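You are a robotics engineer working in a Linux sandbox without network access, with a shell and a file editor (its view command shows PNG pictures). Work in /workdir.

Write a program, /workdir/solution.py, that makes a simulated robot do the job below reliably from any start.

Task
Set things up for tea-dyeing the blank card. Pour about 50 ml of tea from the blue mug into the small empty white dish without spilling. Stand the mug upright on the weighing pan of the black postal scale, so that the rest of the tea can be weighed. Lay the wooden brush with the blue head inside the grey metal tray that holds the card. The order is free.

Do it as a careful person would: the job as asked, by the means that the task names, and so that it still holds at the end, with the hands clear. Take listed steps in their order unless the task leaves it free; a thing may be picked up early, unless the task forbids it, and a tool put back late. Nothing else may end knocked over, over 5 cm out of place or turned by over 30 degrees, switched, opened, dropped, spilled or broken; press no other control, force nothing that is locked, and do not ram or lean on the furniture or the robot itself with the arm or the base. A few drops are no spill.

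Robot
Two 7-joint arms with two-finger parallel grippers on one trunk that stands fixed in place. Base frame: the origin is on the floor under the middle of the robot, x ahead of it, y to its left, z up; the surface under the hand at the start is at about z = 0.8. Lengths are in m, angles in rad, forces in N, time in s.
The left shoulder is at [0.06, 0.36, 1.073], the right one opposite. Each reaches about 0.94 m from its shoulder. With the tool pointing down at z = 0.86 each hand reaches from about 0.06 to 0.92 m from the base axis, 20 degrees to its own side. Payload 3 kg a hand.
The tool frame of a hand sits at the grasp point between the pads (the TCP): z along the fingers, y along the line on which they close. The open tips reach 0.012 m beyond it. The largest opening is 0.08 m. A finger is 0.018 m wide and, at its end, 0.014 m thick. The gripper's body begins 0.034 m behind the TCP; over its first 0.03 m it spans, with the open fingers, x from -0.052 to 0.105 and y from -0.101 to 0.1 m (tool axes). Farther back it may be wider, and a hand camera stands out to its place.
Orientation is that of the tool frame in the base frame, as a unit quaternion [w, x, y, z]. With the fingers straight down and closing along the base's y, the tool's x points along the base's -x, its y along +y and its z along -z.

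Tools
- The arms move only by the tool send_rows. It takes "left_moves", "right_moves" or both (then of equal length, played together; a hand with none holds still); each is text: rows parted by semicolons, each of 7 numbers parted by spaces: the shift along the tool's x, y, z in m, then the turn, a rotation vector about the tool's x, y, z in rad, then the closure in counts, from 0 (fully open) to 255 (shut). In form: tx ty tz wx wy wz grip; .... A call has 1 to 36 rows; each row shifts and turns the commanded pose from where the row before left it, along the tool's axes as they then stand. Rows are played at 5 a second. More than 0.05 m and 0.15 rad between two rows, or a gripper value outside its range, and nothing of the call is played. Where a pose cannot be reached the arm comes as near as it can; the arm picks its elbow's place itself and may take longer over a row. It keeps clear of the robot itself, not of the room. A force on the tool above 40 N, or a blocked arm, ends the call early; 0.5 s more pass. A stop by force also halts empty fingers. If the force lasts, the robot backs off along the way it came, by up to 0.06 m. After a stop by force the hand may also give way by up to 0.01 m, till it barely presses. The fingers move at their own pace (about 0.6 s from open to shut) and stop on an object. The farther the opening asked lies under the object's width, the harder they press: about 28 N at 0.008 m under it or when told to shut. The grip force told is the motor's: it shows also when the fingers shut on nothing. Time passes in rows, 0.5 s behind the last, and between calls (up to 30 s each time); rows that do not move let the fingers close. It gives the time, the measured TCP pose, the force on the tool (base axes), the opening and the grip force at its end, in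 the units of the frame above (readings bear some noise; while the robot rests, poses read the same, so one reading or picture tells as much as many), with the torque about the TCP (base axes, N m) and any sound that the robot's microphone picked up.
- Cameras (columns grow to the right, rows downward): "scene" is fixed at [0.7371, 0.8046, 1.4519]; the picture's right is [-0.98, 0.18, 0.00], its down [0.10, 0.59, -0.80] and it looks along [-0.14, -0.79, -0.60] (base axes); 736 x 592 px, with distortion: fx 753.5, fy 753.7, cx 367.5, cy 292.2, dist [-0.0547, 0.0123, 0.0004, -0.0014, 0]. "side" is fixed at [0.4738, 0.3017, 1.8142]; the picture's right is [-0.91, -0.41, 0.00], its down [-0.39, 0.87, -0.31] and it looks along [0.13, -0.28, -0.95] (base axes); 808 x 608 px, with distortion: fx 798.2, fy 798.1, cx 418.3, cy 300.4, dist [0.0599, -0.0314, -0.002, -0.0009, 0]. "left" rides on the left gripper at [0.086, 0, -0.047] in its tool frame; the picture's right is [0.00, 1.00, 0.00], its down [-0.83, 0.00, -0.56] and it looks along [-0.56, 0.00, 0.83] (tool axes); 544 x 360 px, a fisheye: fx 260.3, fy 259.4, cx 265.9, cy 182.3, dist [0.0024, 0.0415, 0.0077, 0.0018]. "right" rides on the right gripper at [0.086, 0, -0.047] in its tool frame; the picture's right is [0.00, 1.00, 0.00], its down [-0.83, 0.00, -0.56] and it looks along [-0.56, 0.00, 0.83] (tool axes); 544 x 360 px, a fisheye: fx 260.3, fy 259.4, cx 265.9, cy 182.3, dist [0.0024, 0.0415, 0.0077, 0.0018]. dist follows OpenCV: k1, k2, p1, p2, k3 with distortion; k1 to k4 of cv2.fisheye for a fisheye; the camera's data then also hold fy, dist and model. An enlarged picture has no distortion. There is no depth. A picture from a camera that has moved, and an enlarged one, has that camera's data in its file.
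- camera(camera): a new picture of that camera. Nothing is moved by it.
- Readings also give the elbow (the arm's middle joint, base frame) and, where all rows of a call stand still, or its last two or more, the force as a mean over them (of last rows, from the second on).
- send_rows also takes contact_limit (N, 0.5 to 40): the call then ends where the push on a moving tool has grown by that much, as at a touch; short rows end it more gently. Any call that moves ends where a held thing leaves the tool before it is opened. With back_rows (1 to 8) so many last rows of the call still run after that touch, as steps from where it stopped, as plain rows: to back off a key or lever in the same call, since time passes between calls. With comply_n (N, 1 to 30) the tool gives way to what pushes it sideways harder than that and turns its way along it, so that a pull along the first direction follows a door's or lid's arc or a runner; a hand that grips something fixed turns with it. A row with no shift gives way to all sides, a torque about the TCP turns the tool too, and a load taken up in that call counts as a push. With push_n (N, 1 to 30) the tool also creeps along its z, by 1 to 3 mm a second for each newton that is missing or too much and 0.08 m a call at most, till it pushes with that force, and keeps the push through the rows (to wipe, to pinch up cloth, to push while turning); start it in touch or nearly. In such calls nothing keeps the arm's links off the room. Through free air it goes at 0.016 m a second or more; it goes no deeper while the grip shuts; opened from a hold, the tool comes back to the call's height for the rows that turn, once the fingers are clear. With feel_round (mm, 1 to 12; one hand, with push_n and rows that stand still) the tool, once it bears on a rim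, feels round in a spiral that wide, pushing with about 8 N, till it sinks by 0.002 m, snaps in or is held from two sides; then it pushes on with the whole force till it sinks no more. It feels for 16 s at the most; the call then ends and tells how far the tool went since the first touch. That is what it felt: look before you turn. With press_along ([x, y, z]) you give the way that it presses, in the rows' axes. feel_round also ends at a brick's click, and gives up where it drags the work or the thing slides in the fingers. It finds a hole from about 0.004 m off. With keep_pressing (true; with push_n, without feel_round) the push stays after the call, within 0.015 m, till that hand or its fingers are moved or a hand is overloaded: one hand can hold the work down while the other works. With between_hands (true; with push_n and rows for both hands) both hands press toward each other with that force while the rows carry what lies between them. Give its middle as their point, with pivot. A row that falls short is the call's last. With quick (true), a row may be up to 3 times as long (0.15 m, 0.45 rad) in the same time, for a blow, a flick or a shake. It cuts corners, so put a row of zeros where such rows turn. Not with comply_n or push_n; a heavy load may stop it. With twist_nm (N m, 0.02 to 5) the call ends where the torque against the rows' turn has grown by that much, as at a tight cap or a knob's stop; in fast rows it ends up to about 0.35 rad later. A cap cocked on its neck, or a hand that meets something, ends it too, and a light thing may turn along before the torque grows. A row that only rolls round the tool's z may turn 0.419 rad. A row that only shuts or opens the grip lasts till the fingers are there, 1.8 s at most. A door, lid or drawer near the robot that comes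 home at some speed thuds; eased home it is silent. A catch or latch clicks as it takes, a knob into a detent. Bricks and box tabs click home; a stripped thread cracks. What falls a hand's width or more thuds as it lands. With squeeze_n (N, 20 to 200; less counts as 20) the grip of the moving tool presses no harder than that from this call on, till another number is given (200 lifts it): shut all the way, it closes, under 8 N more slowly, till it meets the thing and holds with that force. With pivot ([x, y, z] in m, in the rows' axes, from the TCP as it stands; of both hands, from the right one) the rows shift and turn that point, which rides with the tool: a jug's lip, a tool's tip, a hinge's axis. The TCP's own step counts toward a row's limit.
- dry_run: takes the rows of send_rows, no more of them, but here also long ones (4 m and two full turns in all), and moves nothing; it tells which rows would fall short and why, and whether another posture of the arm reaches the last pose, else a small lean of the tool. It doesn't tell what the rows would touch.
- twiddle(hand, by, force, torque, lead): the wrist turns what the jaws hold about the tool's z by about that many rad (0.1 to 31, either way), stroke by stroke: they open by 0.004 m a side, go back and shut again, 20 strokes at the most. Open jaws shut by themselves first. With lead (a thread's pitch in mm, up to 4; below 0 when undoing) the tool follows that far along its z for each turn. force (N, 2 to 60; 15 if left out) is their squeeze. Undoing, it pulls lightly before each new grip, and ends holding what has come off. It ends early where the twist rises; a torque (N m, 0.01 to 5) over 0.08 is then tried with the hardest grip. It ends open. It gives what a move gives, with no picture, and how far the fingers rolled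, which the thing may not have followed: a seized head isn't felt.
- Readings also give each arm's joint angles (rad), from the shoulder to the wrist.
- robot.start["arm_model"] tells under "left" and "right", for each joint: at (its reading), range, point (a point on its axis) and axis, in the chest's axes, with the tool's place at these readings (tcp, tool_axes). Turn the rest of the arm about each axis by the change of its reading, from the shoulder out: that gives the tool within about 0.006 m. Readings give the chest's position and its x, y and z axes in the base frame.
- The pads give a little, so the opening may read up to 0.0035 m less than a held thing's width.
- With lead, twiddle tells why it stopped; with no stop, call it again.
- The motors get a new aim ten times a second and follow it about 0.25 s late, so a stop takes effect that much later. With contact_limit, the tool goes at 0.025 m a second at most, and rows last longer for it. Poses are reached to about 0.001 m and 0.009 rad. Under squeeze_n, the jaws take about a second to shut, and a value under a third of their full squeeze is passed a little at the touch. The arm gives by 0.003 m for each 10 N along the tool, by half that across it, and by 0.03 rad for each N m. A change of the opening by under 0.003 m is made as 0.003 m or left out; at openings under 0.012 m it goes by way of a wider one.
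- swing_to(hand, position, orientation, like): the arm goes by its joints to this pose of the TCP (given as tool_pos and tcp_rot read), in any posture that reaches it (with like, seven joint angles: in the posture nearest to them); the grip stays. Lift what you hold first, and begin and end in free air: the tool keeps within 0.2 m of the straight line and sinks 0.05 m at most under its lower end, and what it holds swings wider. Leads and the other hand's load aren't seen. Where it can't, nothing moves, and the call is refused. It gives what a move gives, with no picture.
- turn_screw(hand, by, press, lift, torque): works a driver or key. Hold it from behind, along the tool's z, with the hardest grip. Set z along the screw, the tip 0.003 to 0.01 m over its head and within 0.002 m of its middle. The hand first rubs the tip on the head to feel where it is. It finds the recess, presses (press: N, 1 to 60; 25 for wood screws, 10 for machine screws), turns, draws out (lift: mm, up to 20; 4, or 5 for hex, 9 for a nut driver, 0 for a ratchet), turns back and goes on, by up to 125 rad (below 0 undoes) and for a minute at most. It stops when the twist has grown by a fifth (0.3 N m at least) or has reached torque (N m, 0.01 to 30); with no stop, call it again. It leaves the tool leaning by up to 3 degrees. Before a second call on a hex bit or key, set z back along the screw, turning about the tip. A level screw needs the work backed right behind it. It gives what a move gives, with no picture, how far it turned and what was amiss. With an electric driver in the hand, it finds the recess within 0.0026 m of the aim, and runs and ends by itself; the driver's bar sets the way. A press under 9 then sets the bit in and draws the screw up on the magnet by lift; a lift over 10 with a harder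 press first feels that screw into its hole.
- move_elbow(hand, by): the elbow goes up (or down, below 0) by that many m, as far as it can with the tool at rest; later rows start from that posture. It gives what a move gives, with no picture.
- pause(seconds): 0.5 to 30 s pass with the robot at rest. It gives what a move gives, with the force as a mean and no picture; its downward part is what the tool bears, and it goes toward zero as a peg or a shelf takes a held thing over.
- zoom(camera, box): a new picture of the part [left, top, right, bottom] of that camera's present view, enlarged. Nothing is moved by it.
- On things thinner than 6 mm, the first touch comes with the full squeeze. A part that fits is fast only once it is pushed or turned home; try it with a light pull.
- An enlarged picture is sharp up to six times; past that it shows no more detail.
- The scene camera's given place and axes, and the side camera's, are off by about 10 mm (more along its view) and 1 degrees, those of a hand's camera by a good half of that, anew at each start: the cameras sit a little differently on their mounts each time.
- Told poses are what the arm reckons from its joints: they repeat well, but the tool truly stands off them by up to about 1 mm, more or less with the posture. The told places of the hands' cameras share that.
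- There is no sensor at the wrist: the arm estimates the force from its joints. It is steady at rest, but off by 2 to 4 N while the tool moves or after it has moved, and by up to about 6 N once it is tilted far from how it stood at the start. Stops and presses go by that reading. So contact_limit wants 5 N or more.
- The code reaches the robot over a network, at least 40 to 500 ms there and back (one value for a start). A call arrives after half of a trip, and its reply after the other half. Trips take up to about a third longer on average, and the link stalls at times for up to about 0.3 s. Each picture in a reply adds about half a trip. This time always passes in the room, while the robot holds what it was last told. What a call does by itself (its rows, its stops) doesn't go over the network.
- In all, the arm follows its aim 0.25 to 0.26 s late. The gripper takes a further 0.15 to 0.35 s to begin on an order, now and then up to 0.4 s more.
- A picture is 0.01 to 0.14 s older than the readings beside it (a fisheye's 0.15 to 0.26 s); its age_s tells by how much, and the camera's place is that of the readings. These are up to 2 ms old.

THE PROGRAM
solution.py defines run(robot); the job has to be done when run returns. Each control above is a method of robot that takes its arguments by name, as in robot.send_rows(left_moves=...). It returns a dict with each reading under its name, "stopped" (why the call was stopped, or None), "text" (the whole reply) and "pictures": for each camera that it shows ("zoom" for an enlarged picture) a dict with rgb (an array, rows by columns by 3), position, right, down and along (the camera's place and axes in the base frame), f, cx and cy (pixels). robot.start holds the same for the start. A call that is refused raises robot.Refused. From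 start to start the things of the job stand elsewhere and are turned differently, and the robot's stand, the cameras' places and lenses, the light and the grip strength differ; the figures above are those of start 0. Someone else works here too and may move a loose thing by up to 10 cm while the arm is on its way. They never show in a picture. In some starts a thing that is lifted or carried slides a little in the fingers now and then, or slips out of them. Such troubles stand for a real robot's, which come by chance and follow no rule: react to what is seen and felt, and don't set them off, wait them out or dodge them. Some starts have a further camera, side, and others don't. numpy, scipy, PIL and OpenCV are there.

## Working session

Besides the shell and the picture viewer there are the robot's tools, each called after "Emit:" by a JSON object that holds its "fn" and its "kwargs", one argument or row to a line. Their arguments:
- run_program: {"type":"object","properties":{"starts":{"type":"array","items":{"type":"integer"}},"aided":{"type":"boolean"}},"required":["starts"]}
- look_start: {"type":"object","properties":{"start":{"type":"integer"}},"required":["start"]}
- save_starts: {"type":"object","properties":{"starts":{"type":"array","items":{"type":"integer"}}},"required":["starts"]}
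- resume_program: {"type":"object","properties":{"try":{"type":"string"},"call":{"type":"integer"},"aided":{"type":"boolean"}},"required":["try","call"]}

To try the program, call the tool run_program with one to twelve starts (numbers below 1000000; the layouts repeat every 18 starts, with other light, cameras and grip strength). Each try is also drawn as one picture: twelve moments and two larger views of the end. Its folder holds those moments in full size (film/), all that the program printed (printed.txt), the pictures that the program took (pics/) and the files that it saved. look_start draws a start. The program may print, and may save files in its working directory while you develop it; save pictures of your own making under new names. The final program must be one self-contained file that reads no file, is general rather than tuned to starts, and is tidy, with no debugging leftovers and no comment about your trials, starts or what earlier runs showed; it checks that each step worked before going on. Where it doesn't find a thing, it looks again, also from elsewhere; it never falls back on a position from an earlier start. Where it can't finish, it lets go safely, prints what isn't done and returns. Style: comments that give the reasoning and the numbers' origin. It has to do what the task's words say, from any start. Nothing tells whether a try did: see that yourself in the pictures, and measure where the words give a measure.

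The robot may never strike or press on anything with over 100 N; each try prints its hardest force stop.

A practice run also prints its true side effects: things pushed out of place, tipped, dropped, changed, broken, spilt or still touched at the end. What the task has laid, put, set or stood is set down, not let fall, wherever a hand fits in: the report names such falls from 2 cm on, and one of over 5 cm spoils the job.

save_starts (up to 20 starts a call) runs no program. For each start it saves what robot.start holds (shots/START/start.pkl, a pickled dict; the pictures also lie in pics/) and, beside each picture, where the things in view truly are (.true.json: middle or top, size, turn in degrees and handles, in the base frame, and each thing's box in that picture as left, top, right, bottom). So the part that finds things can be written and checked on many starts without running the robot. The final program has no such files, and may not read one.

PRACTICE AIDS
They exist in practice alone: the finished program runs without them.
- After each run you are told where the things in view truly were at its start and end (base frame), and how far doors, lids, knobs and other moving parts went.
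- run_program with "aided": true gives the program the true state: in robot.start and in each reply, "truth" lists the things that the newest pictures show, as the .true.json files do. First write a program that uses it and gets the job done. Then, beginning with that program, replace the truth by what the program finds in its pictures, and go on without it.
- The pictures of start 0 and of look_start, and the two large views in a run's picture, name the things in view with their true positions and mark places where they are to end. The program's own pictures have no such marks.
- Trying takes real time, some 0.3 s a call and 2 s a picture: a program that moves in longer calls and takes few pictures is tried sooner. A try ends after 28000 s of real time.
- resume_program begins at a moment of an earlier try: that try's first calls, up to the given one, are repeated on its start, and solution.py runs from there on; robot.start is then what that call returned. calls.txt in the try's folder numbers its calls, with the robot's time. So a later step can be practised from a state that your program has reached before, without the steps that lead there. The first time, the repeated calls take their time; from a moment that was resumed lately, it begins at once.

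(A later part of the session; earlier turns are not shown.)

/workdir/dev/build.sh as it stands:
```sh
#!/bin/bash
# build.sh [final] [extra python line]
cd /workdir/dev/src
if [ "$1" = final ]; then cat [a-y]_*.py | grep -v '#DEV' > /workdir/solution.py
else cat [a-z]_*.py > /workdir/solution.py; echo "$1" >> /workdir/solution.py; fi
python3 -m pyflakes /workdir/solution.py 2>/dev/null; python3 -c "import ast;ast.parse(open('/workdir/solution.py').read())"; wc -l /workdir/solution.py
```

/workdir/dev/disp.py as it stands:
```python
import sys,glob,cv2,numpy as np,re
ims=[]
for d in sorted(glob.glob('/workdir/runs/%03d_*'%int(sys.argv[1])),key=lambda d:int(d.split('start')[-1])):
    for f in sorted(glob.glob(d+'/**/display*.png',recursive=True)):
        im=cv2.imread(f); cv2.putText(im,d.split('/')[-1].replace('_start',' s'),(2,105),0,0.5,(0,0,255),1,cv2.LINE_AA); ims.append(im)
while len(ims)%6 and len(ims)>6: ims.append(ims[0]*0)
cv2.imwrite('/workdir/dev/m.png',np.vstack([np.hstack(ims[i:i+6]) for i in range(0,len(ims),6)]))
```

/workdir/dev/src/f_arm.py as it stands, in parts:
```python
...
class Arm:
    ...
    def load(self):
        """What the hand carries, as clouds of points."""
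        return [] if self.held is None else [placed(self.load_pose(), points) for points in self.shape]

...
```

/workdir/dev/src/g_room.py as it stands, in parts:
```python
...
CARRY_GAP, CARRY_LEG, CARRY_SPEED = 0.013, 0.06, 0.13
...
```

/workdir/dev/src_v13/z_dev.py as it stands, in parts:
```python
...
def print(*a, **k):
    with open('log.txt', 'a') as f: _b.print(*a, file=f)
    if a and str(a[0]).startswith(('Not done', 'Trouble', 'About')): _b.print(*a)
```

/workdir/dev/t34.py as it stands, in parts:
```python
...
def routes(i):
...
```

View /workdir/dev/m.png

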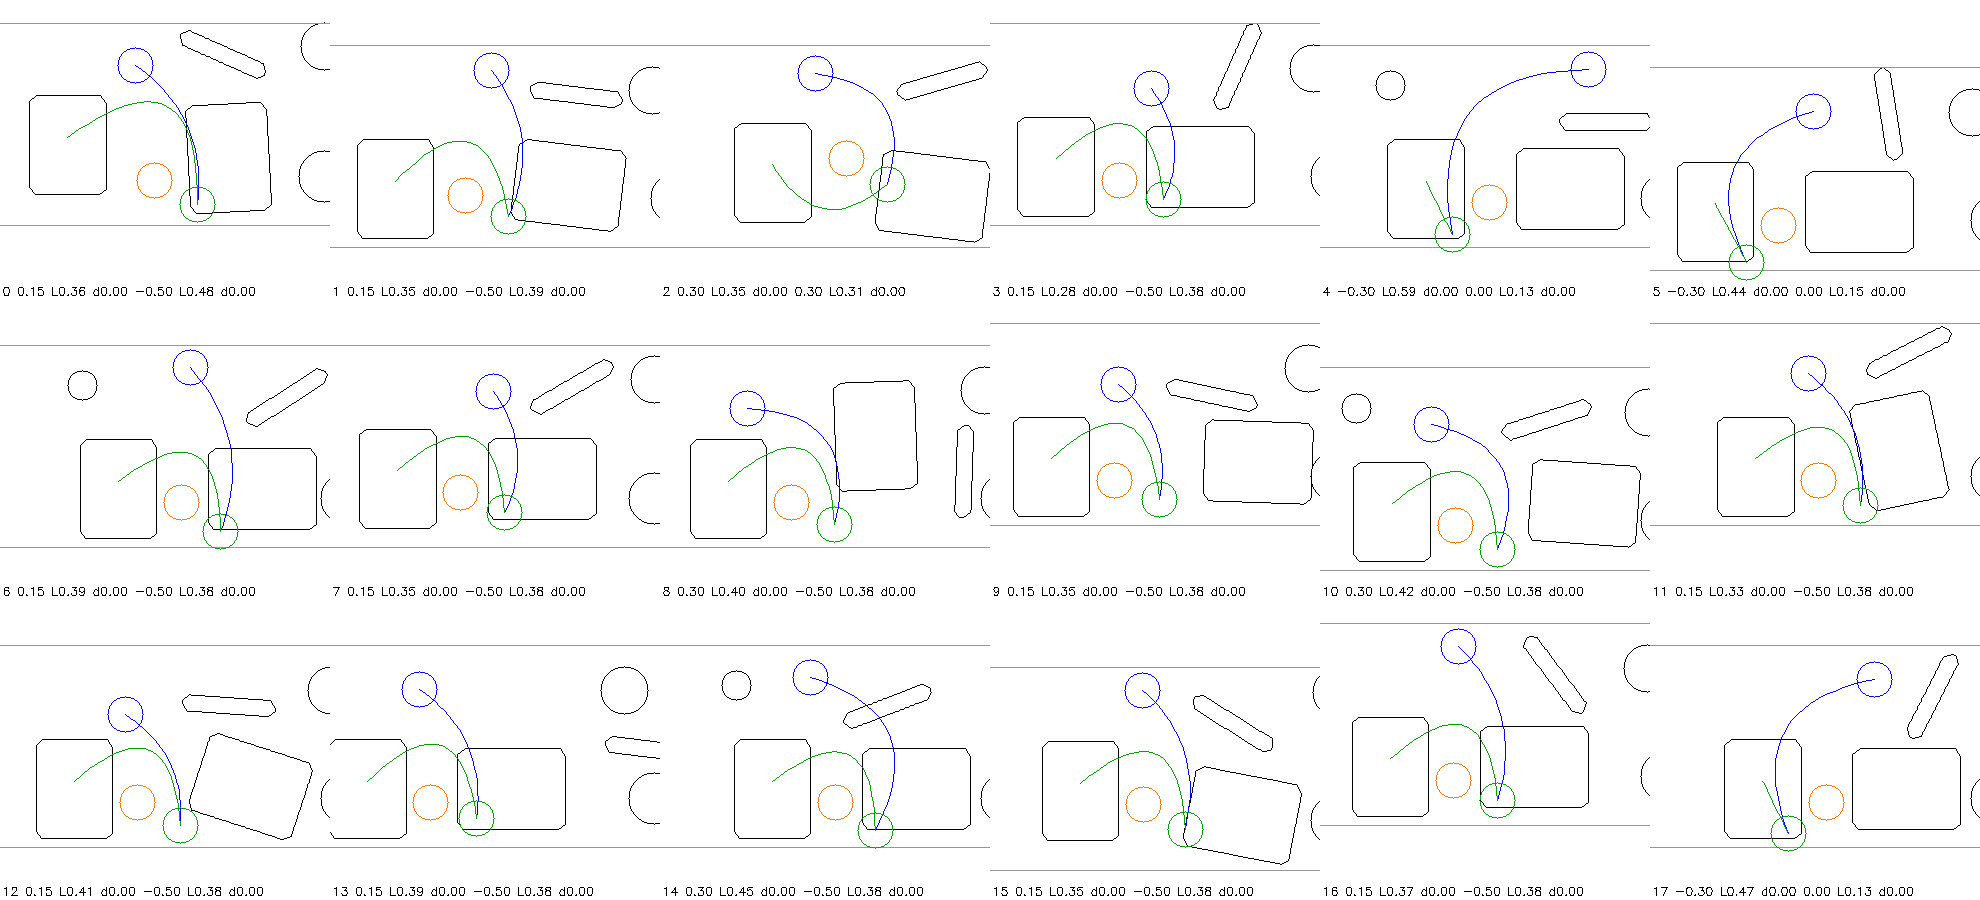

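```bash
cd /workdir/dev; cat t30.py; cat t31.py | head -30; ./build.sh "DEVOPT.update(record=False,display=True)"
```

```text
from lib import *
import multiprocessing as mp
cv2.setNumThreads(1)
def cands(survey,on):
    wood, blue = (survey.colour(name, BRUSH_THICKNESS * 0.75) for name in ("wood", "blue")); out=[]
    for blob in survey.blobs(on & (ndimage.gaussian_filter(wood, 0.8) > 0.4)):
        if len(blob) < 60: break
        _,sv,vt=np.linalg.svd(blob - blob.mean(0), full_matrices=False); axis=vt[0]; sv=sv/np.sqrt(len(blob))
        for ahead in (axis, -axis):
            aside = np.cross(UP, ahead)
            middles = blob.mean(0) + np.arange(-0.06, 0.11, 0.001)[:, None] * ahead
            def share(layer, first, last, width):
                strip = (np.linspace(first, last, 12)[:, None, None] * ahead + np.array([-width, 0, width])[:, None] * aside).reshape(-1, 3)
                cells = ((middles[:, None] + strip)[..., :2] - survey.cells[0, 0, :2]) / survey.cell
                return sample(layer, cells[..., ::-1]).mean(1)
            tail, neck, tip = BRUSH_TAIL, BRUSH_NECK, BRUSH_TIP
            handle, head = share(wood, tail + 0.015, neck, 0.003), share(blue, neck, tip, 0.008)
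            ends = (share(wood, neck - 0.01, neck, 0.003) - share(wood, neck, neck + 0.01, 0.003) + share(wood, tail, tail + 0.02, 0.003) - share(wood, tail - 0.02, tail, 0.003))
            score = handle + 0.5 * head + 0.25 * ends; at = score.argmax()
            if handle[at] > 0.45 and head[at] > 0.3:
                out.append(np.round([*middles[at][:2],np.degrees(bearing(ahead)),score[at],handle[at],head[at],sv[0],sv[1]],4).tolist())
    return out
def one(R):
    res=[]; V={}
    try:
        for h in ('left','right'):
            fs=sorted(glob.glob(R+'/pics/*%s.png'%h)); ps=[pic(f) for f in fs]
            m=max([measure_mount(p) for p in ps[:2]],key=lambda x:x[1])[0]
            V[h]=[(int(os.path.basename(f)[:3]),View(p,(),m,0.08)) for f,p in zip(fs,ps) if p['position'][2]>0.97]
        S=Survey([V['left'][1][1],V['right'][1][1],V['left'][0][1],V['right'][0][1]]); wall=find_wall(S)
        on=(S.cells[...,0]<wall+0.004)&(S.cells[...,0]>wall-0.45)
        res.append((R,'quad',cands(S,on)))
        for h in V:
            for n,v in V[h]: res.append((R,'%03d_%s'%(n,h),cands(Survey([v]),on)))
        for n,v in V['left']:
            for k,w in V['right']:
                if k==n+1: res.append((R,'pair%03d'%n,cands(Survey([v,w]),on)))
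    except Exception as e: P(R,repr(e))
    return res
if __name__=='__main__':
    Rs=[R for R in sorted(glob.glob('/workdir/runs/0*')) if int(R.split('/')[-1][:3]) in (30,31,33,44,51,52,56,59,62)]
    with mp.Pool(4) as p: res=sum(p.map(one,Rs),[])
    pickle.dump(res,open('t30.pkl','wb')); P(len(Rs),len(res))
from lib import *
import multiprocessing as mp, time
cv2.setNumThreads(1)
def one(R):
    res=[]
    for h in ('left','right'):
        fs=sorted(glob.glob(R+'/pics/*%s.png'%h)); m=max([measure_mount(pic(f)) for f in fs[:2]],key=lambda x:x[1])[0]
        for f in fs:
            n=int(os.path.basename(f)[:3]); z=R+'/pics/%03d_zoom.json'%(n+1); p=json.load(open(f[:-4]+'.json'))
            if not(os.path.exists(z) and 1.02<p['position'][2]<1.13 and n>8): continue
            v=View(pic(f),(),m,0.08); ax=v.axes[:,2]; zz=json.load(open(z))
            vz=View(pic(z[:-5]),(),m,0.08); c=(np.array(vz.rgb.shape[1::-1])/2-vz.centre)/vz.focal; d=vz.axes@np.r_[c,1]
            if np.linalg.norm(vz.position-v.position)>0.001: continue
            at=v.position+d*(0.89-v.position[2])/d[2]; near=Thing(at)
            S=Survey([v],near); on=level_distance(S.cells,at)<0.15
            best=None
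            for sc in (None,Thing((*at[:2],0.818),0,SCALE_SIZE)):
                mug=find_mug(S,on,sc)
                if mug and (best is None or mug.score>best.score): best=mug
            if best is None: res.append((R[14:],n,None)); continue
            seen,found=fit_mug(v,best.pose(),0.0,best.place-MUG_HEIGHT/2*UP,LEANING_SPREAD)
            res.append((R[14:],n,round(float(best.score),2),bool(best.leans()),round(float(np.degrees(np.arccos(seen[2,2]))),1),round(float(found),2),round(float(seen[2,3]-best.place[2]),4)))
    return res
if __name__=='__main__':
    Rs=[R for R in sorted(glob.glob('/workdir/runs/0*')) if int(R.split('/')[-1][:3]) in (30,31,33,44,51,52,56,59)]
    with mp.Pool(2) as p: res=sum(p.map(one,Rs),[])
    ok=[r for r in res if r[2]]; P(len(res),[r for r in res if not r[2]])
    A=np.array([r[2:] for r in ok],float); P(np.percentile(A,[0,1,5,50,95,99,100],axis=0))
    P([r for r in ok if r[3] or r[4]>3 or r[5]<0.6])
2079 /workdir/solution.py
```

```bash
cd /workdir/dev; nproc; cp t30.pkl t30_old.pkl; time python3 t30.py; cat > t35.py <<'E'
import pickle, numpy as np
old=pickle.load(open('t30_old.pkl','rb')); new=pickle.load(open('t30.pkl','rb'))
O={(r[0],r[1]):r[2] for r in old}; N={(r[0],r[1]):r[2] for r in new}
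best=lambda c,w: max([x for x in c if x[7]<=w],key=lambda x:x[3],default=None)
n=lost=gain=diff=0; d=[]
for k in N:
    if k not in O: continue
    a,b=best(O[k],0.009),best(N[k],0.009); n+=1
    if a and not b: lost+=1; print('lost',k[0][14:],k[1],a,N[k])
    elif b and not a: gain+=1; print('gain',k[0][14:],k[1],b)
    elif a and b:
        e=np.hypot(a[0]-b[0],a[1]-b[1]); d.append(e)
        if e>0.004 or abs((a[2]-b[2]+180)%360-180)>3: diff+=1; print('diff',k[0][14:],k[1],a,b)
print(n,lost,gain,diff,np.percentile(d,[50,95,99]))
w=np.array([x[7] for k in N for x in N[k]]); print(np.histogram(w,np.arange(0,0.024,0.001))[0])
E
python3 t35.py | cut -c1-220 | tail -70
```

```text
2
81 1447
gain 044_start9004 109_right [0.562, -0.1462, -63.4879, 1.5037, 0.7142, 0.9041, 0.046, 0.005]
diff 051_start9016 115_left [0.6112, -0.0598, 116.3646, 1.1926, 0.5028, 0.9319, 0.024, 0.0035] [0.6138, -0.0631, 115.7843, 1.7967, 0.9588, 0.8692, 0.0428, 0.0044]
diff 056_start14417 pair103 [0.5582, -0.1567, -64.8648, 1.6613, 0.8786, 0.8992, 0.0428, 0.0048] [0.5561, -0.1521, -64.9409, 1.7737, 0.9888, 0.8604, 0.045, 0.0048]
gain 062_start3 140_right [0.6068, -0.0442, -114.104, 1.8033, 0.9191, 0.8956, 0.0435, 0.0044]
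gain 062_start3 pair139 [0.6054, -0.0463, -113.9421, 1.7978, 0.9471, 0.8778, 0.0444, 0.0047]
1447 0 3 2 [0.         0.00098489 0.00223111]
[  0   0   1  34 586 620  36   0   0   0   0   1   0   0   1   5  23  73
   2   0   0   0   0]
real	4m43.361s
user	8m18.165s
sys	0m26.487s
```

Emit:
{"fn": "run_program", "kwargs": {
  "starts": [3,5408,16203,1806,38,11,4,5]
}}

```text
start 3: the program ran to its end; ended at 258 s after 186 calls; force stops 0; side effects: none; picture: runs/065_start3/film.png
truly, at the start (base frame, m): mug middle [0.801, 0.057, 0.847], turned -19.0 degrees; dye dish middle [0.58, 0.134, 0.815], turned -90.0 degrees; postal scale pan top [0.628, 0.274, 0.818], turned -90.0 degrees; paste brush middle [0.833, -0.129, 0.806], turned 156.0 degrees; dyeing tray top [0.61, -0.046, 0.802], turned -90.0 degrees; postal scale tare button middle [0.524, 0.219, 0.819], slid to -0.0 (shut 0.0, open 0.002); postal scale middle [0.61, 0.274, 0.809], turned -90.0 degrees; spray bottle trigger middle [0.83, -0.266, 0.98], turned to -0.0 degrees (shut 0.0, open 20.0); wax pellet middle [0.629, 0.401, 0.805], turned -39.0 degrees; sponge middle [0.59, -0.35, 0.816]; wax pellet middle [0.651, 0.404, 0.805], turned 29.0 degrees; wax pellet middle [0.631, 0.423, 0.805], turned -56.0 degrees; wax pellet middle [0.669, 0.406, 0.805], turned 97.0 degrees; wax pellet middle [0.649, 0.424, 0.805], turned 12.0 degrees; spray bottle middle [0.83, -0.297, 0.912], turned -90.0 degrees; wax pellet middle [0.633, 0.442, 0.805], turned -73.0 degrees
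truly, at the end (base frame, m): mug middle [0.637, 0.26, 0.865], turned -41.0 degrees; dye dish middle [0.58, 0.134, 0.815], turned -90.0 degrees; postal scale pan top [0.628, 0.274, 0.818], turned -90.0 degrees; paste brush middle [0.605, -0.044, 0.808], turned 115.0 degrees; dyeing tray top [0.61, -0.046, 0.802], turned -90.0 degrees; bee seal die middle [0.55, 0.51, 0.844], turned -90.0 degrees; sponge middle [0.59, -0.35, 0.816]; stone tile middle [0.56, 0.62, 0.804], turned -90.0 degrees; wax pellet middle [0.631, 0.423, 0.805], turned -56.0 degrees; wax pellet middle [0.633, 0.442, 0.805], turned -73.0 degrees; wax pellet middle [0.634, 0.457, 0.805], turned -90.0 degrees; wax pellet middle [0.629, 0.401, 0.805], turned -39.0 degrees; postal scale tare button middle [0.524, 0.219, 0.819], slid to -0.0 (shut 0.0, open 0.002); wax pellet middle [0.647, 0.454, 0.805], turned -22.0 degrees; wax pellet middle [0.647, 0.439, 0.805], turned -5.0 degrees; wax pellet middle [0.649, 0.424, 0.805], turned 12.0 degrees
truly, parts that move: postal scale tare button slides from 0 (shut) to 2 (open) mm: -0 at the start, -0 to -0 on the way, -0 at the end; spray bottle trigger turns from 0 (shut) to 20 (open) degrees: -0 at the start, -0 to -0 on the way, -0 at the end; right supply cupboard door turns from 0 (shut) to 108 (open) degrees: 0 at the start, 0 to 0 on the way, 0 at the end

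start 5408: the program ran to its end; ended at 163 s after 117 calls; force stops 0; side effects: none; picture: runs/065_start5408/film.png
truly, at the start (base frame, m): mug middle [0.756, 0.221, 0.847], turned -22.0 degrees; dye dish middle [0.53, 0.129, 0.815], turned -90.0 degrees; postal scale pan top [0.578, 0.269, 0.818], turned -90.0 degrees; paste brush middle [0.6, -0.255, 0.806], turned 178.0 degrees; dyeing tray top [0.679, -0.058, 0.802], turned 2.0 degrees; spray bottle trigger middle [0.78, -0.27, 0.98], turned to -0.0 degrees (shut 0.0, open 20.0); postal scale tare button middle [0.474, 0.214, 0.819], slid to -0.0 (shut 0.0, open 0.002); spray bottle middle [0.78, -0.301, 0.912], turned -90.0 degrees; postal scale middle [0.56, 0.269, 0.809], turned -90.0 degrees; wax pellet middle [0.579, 0.401, 0.805], turned -39.0 degrees; wax pellet middle [0.601, 0.404, 0.805], turned 29.0 degrees; sponge middle [0.54, -0.35, 0.816]; wax pellet middle [0.581, 0.423, 0.805], turned -56.0 degrees; wax pellet middle [0.619, 0.406, 0.805], turned 97.0 degrees; wax pellet middle [0.599, 0.424, 0.805], turned 12.0 degrees; bee seal die middle [0.5, 0.51, 0.844], turned -90.0 degrees
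truly, at the end (base frame, m): mug middle [0.591, 0.257, 0.865], turned -36.0 degrees; dye dish middle [0.53, 0.129, 0.815], turned -90.0 degrees; postal scale pan top [0.578, 0.269, 0.818], turned -90.0 degrees; paste brush middle [0.675, -0.057, 0.808], turned 157.0 degrees; dyeing tray top [0.679, -0.058, 0.802], turned 2.0 degrees; bee seal die middle [0.5, 0.51, 0.844], turned -90.0 degrees; sponge middle [0.54, -0.35, 0.816]; wax pellet middle [0.581, 0.423, 0.805], turned -56.0 degrees; wax pellet middle [0.583, 0.442, 0.805], turned -73.0 degrees; wax pellet middle [0.584, 0.457, 0.805], turned -90.0 degrees; wax pellet middle [0.579, 0.401, 0.805], turned -39.0 degrees; stone tile middle [0.51, 0.62, 0.804], turned -90.0 degrees; wax pellet middle [0.597, 0.454, 0.805], turned -22.0 degrees; wax pellet middle [0.597, 0.439, 0.805], turned -5.0 degrees; wax pellet middle [0.599, 0.424, 0.805], turned 12.0 degrees; wax pellet tray middle [0.6, 0.43, 0.806], turned -90.0 degrees
truly, parts that move: spray bottle trigger turns from 0 (shut) to 20 (open) degrees: -0 at the start, -0 to -0 on the way, -0 at the end; postal scale tare button slides from 0 (shut) to 2 (open) mm: -0 at the start, -0 to -0 on the way, -0 at the end; right supply cupboard door turns from 0 (shut) to 108 (open) degrees: 0 at the start, 0 to 0 on the way, 0 at the end

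start 16203: the program ran to its end; ended at 202 s after 110 calls; force stops 0; side effects: none; picture: runs/065_start16203/film.png
truly, at the start (base frame, m): mug middle [0.801, 0.057, 0.847], turned -19.0 degrees; dye dish middle [0.58, 0.134, 0.815], turned -90.0 degrees; postal scale pan top [0.628, 0.274, 0.818], turned -90.0 degrees; paste brush middle [0.833, -0.129, 0.806], turned 156.0 degrees; dyeing tray top [0.61, -0.046, 0.802], turned -90.0 degrees; spray bottle trigger middle [0.83, -0.266, 0.98], turned to -0.0 degrees (shut 0.0, open 20.0); postal scale tare button middle [0.524, 0.219, 0.819], slid to -0.0 (shut 0.0, open 0.002); postal scale middle [0.61, 0.274, 0.809], turned -90.0 degrees; spray bottle middle [0.83, -0.297, 0.912], turned -90.0 degrees; bee seal die middle [0.55, 0.51, 0.844], turned -90.0 degrees; dyeing tray middle [0.61, -0.046, 0.807], turned -90.0 degrees; blank dyeing card middle [0.61, -0.046, 0.802], turned -87.0 degrees; wax pellet middle [0.629, 0.401, 0.805], turned -39.0 degrees; wax pellet middle [0.631, 0.423, 0.805], turned -56.0 degrees; wax pellet middle [0.651, 0.404, 0.805], turned 29.0 degrees; wax pellet middle [0.633, 0.442, 0.805], turned -73.0 degrees
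truly, at the end (base frame, m): mug middle [0.643, 0.26, 0.865], turned -34.0 degrees; dye dish middle [0.58, 0.134, 0.815], turned -90.0 degrees; postal scale pan top [0.628, 0.274, 0.818], turned -90.0 degrees; paste brush middle [0.604, -0.046, 0.808], turned 115.0 degrees; dyeing tray top [0.61, -0.046, 0.802], turned -90.0 degrees; bee seal die middle [0.55, 0.51, 0.844], turned -90.0 degrees; sponge middle [0.59, -0.35, 0.816]; stone tile middle [0.56, 0.62, 0.804], turned -90.0 degrees; wax pellet middle [0.631, 0.423, 0.805], turned -56.0 degrees; wax pellet middle [0.633, 0.442, 0.805], turned -73.0 degrees; wax pellet middle [0.629, 0.401, 0.805], turned -39.0 degrees; wax pellet middle [0.634, 0.457, 0.805], turned -90.0 degrees; postal scale tare button middle [0.524, 0.219, 0.819], slid to -0.0 (shut 0.0, open 0.002); wax pellet middle [0.647, 0.454, 0.805], turned -22.0 degrees; wax pellet middle [0.647, 0.439, 0.805], turned -5.0 degrees; wax pellet middle [0.649, 0.424, 0.805], turned 12.0 degrees
truly, parts that move: spray bottle trigger turns from 0 (shut) to 20 (open) degrees: -0 at the start, -0 to -0 on the way, -0 at the end; postal scale tare button slides from 0 (shut) to 2 (open) mm: -0 at the start, -0 to -0 on the way, -0 at the end; right supply cupboard door turns from 0 (shut) to 108 (open) degrees: 0 at the start, 0 to 0 on the way, 0 at the end

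start 1806: the program ran to its end; ended at 193 s after 127 calls; force stops 0; side effects: none; picture: runs/065_start1806/film.png
truly, at the start (base frame, m): mug middle [0.813, -0.008, 0.847], turned -162.0 degrees; dye dish middle [0.53, 0.018, 0.815], turned -90.0 degrees; postal scale pan top [0.578, 0.158, 0.818], turned -90.0 degrees; paste brush middle [0.764, -0.216, 0.806], turned -57.0 degrees; dyeing tray top [0.56, -0.162, 0.802], turned -90.0 degrees; spray bottle trigger middle [0.78, -0.382, 0.98], turned to -0.0 degrees (shut 0.0, open 20.0); postal scale tare button middle [0.474, 0.103, 0.819], slid to -0.0 (shut 0.0, open 0.002); postal scale middle [0.56, 0.158, 0.809], turned -90.0 degrees; sponge middle [0.54, -0.35, 0.816]; spray bottle middle [0.78, -0.412, 0.912], turned -90.0 degrees; dyeing tray middle [0.56, -0.162, 0.807], turned -90.0 degrees; blank dyeing card middle [0.56, -0.162, 0.802], turned -87.0 degrees; wax pellet middle [0.579, 0.401, 0.805], turned -39.0 degrees; wax pellet middle [0.601, 0.404, 0.805], turned 29.0 degrees; wax pellet middle [0.581, 0.423, 0.805], turned -56.0 degrees; wax pellet middle [0.619, 0.406, 0.805], turned 97.0 degrees
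truly, at the end (base frame, m): mug middle [0.566, 0.143, 0.865], turned -128.0 degrees; dye dish middle [0.53, 0.018, 0.815], turned -90.0 degrees; postal scale pan top [0.578, 0.158, 0.818], turned -90.0 degrees; paste brush middle [0.558, -0.166, 0.808], turned -65.0 degrees; dyeing tray top [0.56, -0.162, 0.802], turned -90.0 degrees; bee seal die middle [0.5, 0.51, 0.844], turned -90.0 degrees; sponge middle [0.54, -0.35, 0.816]; stone tile middle [0.51, 0.62, 0.804], turned -90.0 degrees; wax pellet middle [0.597, 0.454, 0.805], turned -22.0 degrees; wax pellet middle [0.597, 0.439, 0.805], turned -5.0 degrees; wax pellet middle [0.599, 0.424, 0.805], turned 12.0 degrees; wax pellet tray middle [0.6, 0.43, 0.806], turned -90.0 degrees; wax pellet middle [0.601, 0.404, 0.805], turned 29.0 degrees; dyeing tray middle [0.56, -0.162, 0.807], turned -90.0 degrees; blank dyeing card middle [0.56, -0.162, 0.802], turned -87.0 degrees; wax pellet middle [0.622, 0.455, 0.805], turned 46.0 degrees
truly, parts that move: spray bottle trigger turns from 0 (shut) to 20 (open) degrees: -0 at the start, -0 to -0 on the way, -0 at the end; postal scale tare button slides from 0 (shut) to 2 (open) mm: -0 at the start, -0 to -0 on the way, -0 at the end; right supply cupboard door turns from 0 (shut) to 108 (open) degrees: 0 at the start, 0 to 0 on the way, 0 at the end

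start 38: the program ran to its end; ended at 224 s after 122 calls; force stops 0; side effects: none; picture: runs/065_start38/film.png
truly, at the start (base frame, m): mug middle [0.824, 0.059, 0.847], turned -66.0 degrees; dye dish middle [0.629, 0.007, 0.815], turned 94.0 degrees; postal scale pan top [0.615, 0.17, 0.818], turned -90.0 degrees; paste brush middle [0.801, -0.206, 0.806], turned -74.0 degrees; dyeing tray top [0.545, -0.185, 0.802], turned 83.0 degrees; dyeing tray middle [0.545, -0.185, 0.807], turned 83.0 degrees; blank dyeing card middle [0.545, -0.185, 0.802], turned 86.0 degrees; postal scale tare button middle [0.511, 0.115, 0.819], slid to -0.0 (shut 0.0, open 0.002); sponge middle [0.54, -0.4, 0.816]; postal scale middle [0.597, 0.17, 0.809], turned -90.0 degrees; wax pellet middle [0.579, 0.351, 0.805], turned -39.0 degrees; bee seal die middle [0.5, 0.46, 0.844], turned -90.0 degrees; wax pellet middle [0.601, 0.354, 0.805], turned 29.0 degrees; wax pellet middle [0.581, 0.373, 0.805], turned -56.0 degrees; wax pellet middle [0.599, 0.374, 0.805], turned 12.0 degrees; wax pellet middle [0.619, 0.356, 0.805], turned 97.0 degrees
truly, at the end (base frame, m): mug middle [0.622, 0.151, 0.865], turned -63.0 degrees; dye dish middle [0.629, 0.007, 0.815], turned 94.0 degrees; postal scale pan top [0.615, 0.17, 0.818], turned -90.0 degrees; paste brush middle [0.545, -0.182, 0.808], turned 58.0 degrees; dyeing tray top [0.545, -0.185, 0.802], turned 83.0 degrees; bee seal die middle [0.5, 0.46, 0.844], turned -90.0 degrees; sponge middle [0.54, -0.4, 0.816]; stone tile middle [0.51, 0.57, 0.804], turned -90.0 degrees; dyeing tray middle [0.545, -0.185, 0.807], turned 83.0 degrees; blank dyeing card middle [0.545, -0.185, 0.802], turned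 86.0 degrees; wax pellet middle [0.584, 0.407, 0.805], turned -90.0 degrees; wax pellet middle [0.583, 0.392, 0.805], turned -73.0 degrees; wax pellet middle [0.581, 0.373, 0.805], turned -56.0 degrees; wax pellet middle [0.597, 0.404, 0.805], turned -22.0 degrees; wax pellet middle [0.579, 0.351, 0.805], turned -39.0 degrees; wax pellet middle [0.597, 0.389, 0.805], turned -5.0 degrees
truly, parts that move: postal scale tare button slides from 0 (shut) to 2 (open) mm: -0 at the start, -0 to -0 on the way, -0 at the end; spray bottle trigger turns from 0 (shut) to 20 (open) degrees: -0 at the start, -0 to -0 on the way, -0 at the end; right supply cupboard door turns from 0 (shut) to 108 (open) degrees: 0 at the start, 0 to 0 on the way, 0 at the end

start 11: the program ran to its end; ended at 223 s after 150 calls; force stops 0; side effects: paste brush was let fall 2 cm into its place; picture: runs/065_start11/film.png
truly, at the start (base frame, m): mug middle [0.805, 0.082, 0.847], turned 136.0 degrees; dye dish middle [0.58, 0.046, 0.815], turned -90.0 degrees; postal scale pan top [0.628, 0.186, 0.818], turned -90.0 degrees; paste brush middle [0.865, -0.154, 0.806], turned 117.0 degrees; dyeing tray top [0.646, -0.133, 0.802], turned -168.0 degrees; spray bottle trigger middle [0.83, -0.353, 0.98], turned to -0.0 degrees (shut 0.0, open 20.0); sponge middle [0.59, -0.35, 0.816]; dyeing tray middle [0.646, -0.133, 0.807], turned -168.0 degrees; blank dyeing card middle [0.646, -0.133, 0.802], turned -165.0 degrees; spray bottle middle [0.83, -0.384, 0.912], turned -90.0 degrees; postal scale middle [0.61, 0.186, 0.809], turned -90.0 degrees; postal scale tare button middle [0.524, 0.131, 0.819], slid to -0.0 (shut 0.0, open 0.002); wax pellet middle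 [0.629, 0.401, 0.805], turned -39.0 degrees; wax pellet middle [0.651, 0.404, 0.805], turned 29.0 degrees; wax pellet middle [0.631, 0.423, 0.805], turned -56.0 degrees; wax pellet middle [0.669, 0.406, 0.805], turned 97.0 degrees
truly, at the end (base frame, m): mug middle [0.61, 0.196, 0.865], turned 136.0 degrees; dye dish middle [0.58, 0.046, 0.815], turned -90.0 degrees; postal scale pan top [0.628, 0.186, 0.818], turned -90.0 degrees; paste brush middle [0.642, -0.139, 0.808], turned 168.0 degrees; dyeing tray top [0.646, -0.133, 0.802], turned -168.0 degrees; bee seal die middle [0.55, 0.51, 0.844], turned -90.0 degrees; sponge middle [0.59, -0.35, 0.816]; stone tile middle [0.56, 0.62, 0.804], turned -90.0 degrees; wax pellet middle [0.631, 0.423, 0.805], turned -56.0 degrees; wax pellet middle [0.633, 0.442, 0.805], turned -73.0 degrees; wax pellet middle [0.629, 0.401, 0.805], turned -39.0 degrees; wax pellet middle [0.634, 0.457, 0.805], turned -90.0 degrees; wax pellet middle [0.647, 0.454, 0.805], turned -22.0 degrees; wax pellet middle [0.647, 0.439, 0.805], turned -5.0 degrees; wax pellet middle [0.649, 0.424, 0.805], turned 12.0 degrees; wax pellet tray middle [0.65, 0.43, 0.806], turned -90.0 degrees
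truly, parts that move: spray bottle trigger turns from 0 (shut) to 20 (open) degrees: -0 at the start, -0 to -0 on the way, -0 at the end; postal scale tare button slides from 0 (shut) to 2 (open) mm: -0 at the start, -0 to -0 on the way, -0 at the end; right supply cupboard door turns from 0 (shut) to 108 (open) degrees: 0 at the start, 0 to 0 on the way, 0 at the end

start 4: the program ran to its end; ended at 240 s after 131 calls; force stops 0; side effects: none; picture: runs/065_start4/film.png
truly, at the start (base frame, m): mug middle [0.81, -0.167, 0.847], turned 153.0 degrees; dye dish middle [0.53, 0.045, 0.815], turned -90.0 degrees; postal scale pan top [0.578, 0.185, 0.818], turned -90.0 degrees; paste brush middle [0.71, -0.215, 0.806], turned -90.0 degrees; dyeing tray top [0.56, -0.135, 0.802], turned -90.0 degrees; spray bottle trigger middle [0.78, -0.354, 0.98], turned to -0.0 degrees (shut 0.0, open 20.0); postal scale middle [0.56, 0.185, 0.809], turned -90.0 degrees; sponge middle [0.54, -0.35, 0.816]; postal scale tare button middle [0.474, 0.13, 0.819], slid to -0.0 (shut 0.0, open 0.002); spray bottle middle [0.78, -0.385, 0.912], turned -90.0 degrees; wax pellet middle [0.579, 0.401, 0.805], turned -39.0 degrees; wax pellet middle [0.601, 0.404, 0.805], turned 29.0 degrees; dyeing tray middle [0.56, -0.135, 0.807], turned -90.0 degrees; blank dyeing card middle [0.56, -0.135, 0.802], turned -87.0 degrees; wax pellet middle [0.619, 0.406, 0.805], turned 97.0 degrees; paste tin middle [0.79, 0.265, 0.811], turned -90.0 degrees
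truly, at the end (base frame, m): mug middle [0.559, 0.175, 0.865], turned -155.0 degrees; dye dish middle [0.53, 0.045, 0.815], turned -90.0 degrees; postal scale pan top [0.578, 0.185, 0.818], turned -90.0 degrees; paste brush middle [0.558, -0.142, 0.808], turned -64.0 degrees; dyeing tray top [0.56, -0.135, 0.802], turned -90.0 degrees; bee seal die middle [0.5, 0.51, 0.844], turned -90.0 degrees; sponge middle [0.54, -0.35, 0.816]; wax pellet middle [0.581, 0.423, 0.805], turned -56.0 degrees; wax pellet middle [0.583, 0.442, 0.805], turned -73.0 degrees; wax pellet middle [0.584, 0.457, 0.805], turned -90.0 degrees; wax pellet middle [0.579, 0.401, 0.805], turned -39.0 degrees; stone tile middle [0.51, 0.62, 0.804], turned -90.0 degrees; wax pellet middle [0.597, 0.454, 0.805], turned -22.0 degrees; wax pellet middle [0.597, 0.439, 0.805], turned -5.0 degrees; wax pellet middle [0.599, 0.424, 0.805], turned 12.0 degrees; wax pellet tray middle [0.6, 0.43, 0.806], turned -90.0 degrees
truly, parts that move: spray bottle trigger turns from 0 (shut) to 20 (open) degrees: -0 at the start, -0 to -0 on the way, -0 at the end; postal scale tare button slides from 0 (shut) to 2 (open) mm: -0 at the start, -0 to -0 on the way, -0 at the end; right supply cupboard door turns from 0 (shut) to 108 (open) degrees: 0 at the start, 0 to 0 on the way, 0 at the end

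start 5: the program ran to its end; ended at 202 s after 122 calls; force stops 0; side effects: none; picture: runs/065_start5/film.png
truly, at the start (base frame, m): mug middle [0.732, 0.075, 0.847], turned 96.0 degrees; dye dish middle [0.48, 0.136, 0.815], turned -90.0 degrees; postal scale pan top [0.528, 0.276, 0.818], turned -90.0 degrees; paste brush middle [0.728, -0.109, 0.806], turned 9.0 degrees; dyeing tray top [0.51, -0.044, 0.802], turned -90.0 degrees; spray bottle trigger middle [0.73, -0.264, 0.98], turned to -0.0 degrees (shut 0.0, open 20.0); spray bottle middle [0.73, -0.295, 0.912], turned -90.0 degrees; postal scale middle [0.51, 0.276, 0.809], turned -90.0 degrees; dyeing tray middle [0.51, -0.044, 0.807], turned -90.0 degrees; blank dyeing card middle [0.51, -0.044, 0.802], turned -87.0 degrees; postal scale tare button middle [0.424, 0.221, 0.819], slid to -0.0 (shut 0.0, open 0.002); wax pellet middle [0.529, 0.401, 0.805], turned -39.0 degrees; wax pellet middle [0.551, 0.404, 0.805], turned 29.0 degrees; wax pellet middle [0.569, 0.406, 0.805], turned 97.0 degrees; wax pellet middle [0.531, 0.423, 0.805], turned -56.0 degrees; wax pellet middle [0.549, 0.424, 0.805], turned 12.0 degrees
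truly, at the end (base frame, m): mug middle [0.515, 0.286, 0.865], turned 144.0 degrees; dye dish middle [0.48, 0.136, 0.815], turned -90.0 degrees; postal scale pan top [0.528, 0.276, 0.818], turned -90.0 degrees; paste brush middle [0.511, -0.044, 0.808], turned -65.0 degrees; dyeing tray top [0.51, -0.044, 0.802], turned -90.0 degrees; bee seal die middle [0.45, 0.51, 0.844], turned -90.0 degrees; sponge middle [0.49, -0.35, 0.816]; wax pellet middle [0.533, 0.442, 0.805], turned -73.0 degrees; wax pellet middle [0.531, 0.423, 0.805], turned -56.0 degrees; wax pellet middle [0.534, 0.457, 0.805], turned -90.0 degrees; wax pellet middle [0.529, 0.401, 0.805], turned -39.0 degrees; wax pellet middle [0.547, 0.454, 0.805], turned -22.0 degrees; wax pellet middle [0.547, 0.439, 0.805], turned -5.0 degrees; wax pellet middle [0.549, 0.424, 0.805], turned 12.0 degrees; wax pellet tray middle [0.55, 0.43, 0.806], turned -90.0 degrees; wax pellet middle [0.551, 0.404, 0.805], turned 29.0 degrees
truly, parts that move: spray bottle trigger turns from 0 (shut) to 20 (open) degrees: -0 at the start, -0 to -0 on the way, -0 at the end; postal scale tare button slides from 0 (shut) to 2 (open) mm: -0 at the start, -0 to -0 on the way, -0 at the end; right supply cupboard door turns from 0 (shut) to 108 (open) degrees: 0 at the start, 0 to 0 on the way, 0 at the end
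```

```bash
cd /workdir/runs; for s in 3 5408 16203 1806 38 11 4 5; do echo "== $s"; grep -E "  held|^pinched|^pour|volume|^set|hangs|^lay|^shut|Trouble|About|leanvote" 065_start$s/log.txt | awk '/  held/{gsub(/[\[\]]/," "); printf "%s:%s ",$2,$5; next} /hangs/{gsub(/[\[\]]/," "); printf "b%s:%s,%s,%s ",$2,$5,$6,$NF; next} {printf "\n%s\n",$0}' | grep -v '^$' | cut -c1-330; done; cd ../dev; python3 disp.py 065
```

```text
== 3
volume 177.3 poured 0.0
pinched 0.0053
37.9:-14.7 40.2:1.5 
set [0.7649 0.0576 0.8954] [-0.3, 0.8, -2.9] 0.005
volume 177.3 poured 0.0
pinched 0.0047
63.1:-14.4 65.2:-14.2 67.3:-14.6 69.5:-14.3 71.6:-6. 
set [0.7231 0.1196 0.8941] [0.5, 1.1, -3.1] 0.0043
volume 176.4 poured 0.0
pinched 0.0059
99.3:-15.1 101.1:-15.4 103.3:-15.6 105.5:-15.1 107.6:-15.2 109.8:-15.3 114.4:-15. 
pour 114.4 [43.1 61.   1.4]
123.2:-15.5 125.2:-12.9 127.0:-12.7 129.2:-12.5 131.4:-12.5 133.6:-11.9 135.8:-11.8 138.0:-11.2 140.2:-11.4 
set [0.623  0.2714 0.9127] [-1.8, 1.2, -2.8] 0.0056
volume 121.0 poured 55.4
shut 0.0229
b183.5:0.,-1.,0.0229 
lay [ 0.7862 -0.1084  0.8496] 0.0 [-1.1, 2.2, 1.0]
shut 0.0192
b208.5:-3.,0.,0.0192 b210.6:-3.,0.,0.0192 b212.7:-3.,-1.,0.0192 b214.8:-3.,0.,0.0192 b216.9:-3.,-1.,0.0192 b219.1:-3.,-1.,0.0192 
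lay [ 0.6054 -0.0424  0.8163] 0.0192 [-1.6, 1.1, 1.8]
== 5408
volume 180.1 poured 0.0
pinched 0.0046
36.7:-15.2 39.0:-15.6 41.0:-15.8 43.1:-15.3 44.9:-15.1 46.7:-15.2 48.6:-15.5 50.4:-15.8 52.3:-15.8 56.4:-15.4 
pour 56.4 [42.2 60.4  1. ]
65.0:-15.7 66.8:-15.4 68.5:-15.4 70.5:-15. 72.5:-15.6 75.4:-15.2 77.9:-15.4 79.9:-15. 81.7:-15.1 
set [0.5769 0.2675 0.9129] [-0.7, -1.1, -3.7] 0.0043
volume 129.3 poured 50.8
shut 0.0159
b116.9:-1.,0.,0.0159 b118.9:-1.,1.,0.0159 b120.9:-1.,0.,0.0159 b122.9:0.,0.,0.0159 b124.8:0.,0.,0.0159 b126.8:0.,0.,0.0159 
lay [ 0.7158 -0.074   0.8161] 0.0159 [0.7, -0.5, 3.6]
== 16203
volume 181.0 poured 0.0
pinched 0.006
44.9:-14.6 48.0:-15.5 51.0:-14.7 53.9:-15. 56.7:-15.1 59.5:-14.6 65.0:-15.1 
pour 65.0 [42.  60.2  1.7]
74.7:-15.6 77.8:-14.5 80.6:-12.2 83.7:-12.4 86.5:-12.1 89.1:-11.6 91.7:-12.7 94.5:-11.1 
set [0.6254 0.2709 0.9126] [-0.2, 0.9, -2.6] 0.0044
volume 130.2 poured 50.8
shut 0.0229
b142.2:-1.,0.,0.0229 b144.8:-1.,0.,0.0229 b147.7:-1.,0.,0.0229 b150.7:-1.,0.,0.0229 b153.7:-1.,-2.,0.0229 b156.6:-1.,-2.,0.0229 
lay [ 0.5954 -0.0259  0.8171] 0.0229 [1.4, -0.6, 1.2]
== 1806
volume 181.0 poured 0.0
pinched 0.0061
39.1:-16.7 41.5:-16.6 43.6:-17. 45.8:-16.9 47.9:-17. 50.0:-16.8 52.2:-16.8 54.4:-17. 56.5:-16.7 60.9:-16.2 
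pour 60.9 [42.  60.2  2.1]
69.6:-16.2 71.8:-14.6 73.8:-14. 75.7:-13.8 
set [0.577  0.157  0.9133] [-3.0, -0.7, -0.6] 0.0058
volume 133.0 poured 48.0
shut 0.0166
b113.7:1.,0.,0.0166 
lay [ 0.7131 -0.1931  0.8487] 0.0 [-0.8, -1.7, 0.4]
shut 0.0163
b147.1:0.,0.,0.0163 b149.4:0.,-1.,0.0163 b151.7:0.,1.,0.016 b154.0:0.,1.,0.016 
lay [ 0.5515 -0.1505  0.8165] 0.016 [0.1, -1.2, 1.5]
== 38
volume 180.1 poured 0.0
pinched 0.0059
43.6:-17. 46.7:-17.2 49.3:-15.8 52.0:-16.9 54.7:-16.4 57.3:-16.2 60.2:-16.3 63.1:-16.3 68.8:-16.4 
pour 68.8 [42.2 60.4  1.3]
78.5:-16.3 82.0:-16.3 84.6:-16.3 87.2:-16.1 90.1:-16.3 92.9:-16.1 95.9:-16. 
set [0.6157 0.1668 0.9137] [0.3, -0.2, -4.6] 0.0057
volume 128.4 poured 51.7
shut 0.0164
b149.3:-3.,-2.,0.0164 b152.2:-3.,3.,0.0163 b155.1:-3.,3.,0.0163 b157.9:-5.,3.,0.0163 b160.8:-3.,3.,0.0163 b163.8:-5.,2.,0.0163 b166.8:-5.,3.,0.0163 b169.8:-5.,2.,0.0163 b172.7:-3.,3.,0.0163 b175.6:-5.,3.,0.0163 
lay [ 0.5062 -0.2423  0.8187] 0.0163 [-2.1, -0.3, -0.1]
== 11
volume 180.1 poured 0.0
pinched 0.0053
37.7:-14.7 39.8:-14.6 41.6:-13.8 43.5:-14.1 45.4:-14.1 47.3:-13.8 49.3:-13.3 51.2:-14.6 55.6:-13.4 
pour 55.6 [42.2 60.4  1.6]
64.8:-13.9 66.8:-13.7 68.9:-12.8 71.0:-13.1 73.0:-12.9 75.0:-13.7 76.8:-13. 78.7:-13.8 
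set [0.622  0.1839 0.913 ] [-0.7, 1.5, -2.9] 0.0043
volume 132.1 poured 48.0
shut 0.0229
b135.9:-3.,-2.,0.0218 b137.5:-1.,-2.,0.0218 
lay [ 0.7599 -0.1174  0.849 ] 0.0 [1.5, -0.9, -0.2]
shut 0.0168
b169.6:5.,24.,0.0168 b173.2:1.,-13.,0.0168 b176.8:6.,22.,0.0168 b180.2:6.,-10.,0.0168 
lay [ 0.7107 -0.1525  0.8286] 0.0168 [1.4, -0.8, -2.8]
== 4
volume 177.3 poured 0.0
pinched 0.0059
46.2:-17.5 49.6:-16.6 52.4:-14.9 55.2:-16.1 58.0:-14.3 60.8:-14.8 63.6:-14.3 66.4:-14.3 69.2:-15.3 72.0:-15. 74.8:-15.1 77.3:-14.9 79.7:-15.3 85.1:-14.7 
pour 85.1 [42.9 60.8  0.8]
94.8:-15.1 98.0:-14.8 100.6:-15.5 103.2:-15.2 
set [0.5752 0.1823 0.9136] [0.1, 1.0, -2.3] 0.0059
volume 119.2 poured 58.2
shut 0.016
b179.9:-3.,3.,0.016 b182.4:-1.,2.,0.016 b185.0:-1.,2.,0.016 b187.7:-1.,2.,0.016 b190.5:-3.,5.,0.016 b193.2:-3.,5.,0.016 b196.0:-3.,4.,0.016 
lay [ 0.5399 -0.104   0.8161] 0.016 [-0.9, 0.0, 0.5]
== 5
volume 181.0 poured 0.0
pinched 0.0046
44.6:-15. 47.3:-14.7 49.6:-14.5 52.1:-14.5 54.6:-14.9 57.1:-15.3 59.6:-15. 65.4:-15.8 
pour 65.4 [42.  60.2  1.3]
74.7:-15.4 77.0:-15.2 79.4:-14.6 81.9:-14.7 84.4:-14.6 87.0:-14.4 89.6:-14.8 92.1:-15.2 94.6:-15.2 
set [0.53  0.275 0.913] [0.7, -0.2, -1.9] 0.0043
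volume 133.9 poured 47.1
shut 0.0168
b141.4:1.,0.,0.0168 b143.8:1.,0.,0.0168 b146.4:1.,-1.,0.0168 b149.2:0.,-1.,0.0168 b151.8:0.,-1.,0.0168 b154.5:0.,-1.,0.0168 b157.2:1.,-1.,0.0168 b159.8:1.,-1.,0.0168 
lay [ 0.5065 -0.0326  0.8159] 0.0168 [-0.9, -0.2, 1.9]
```

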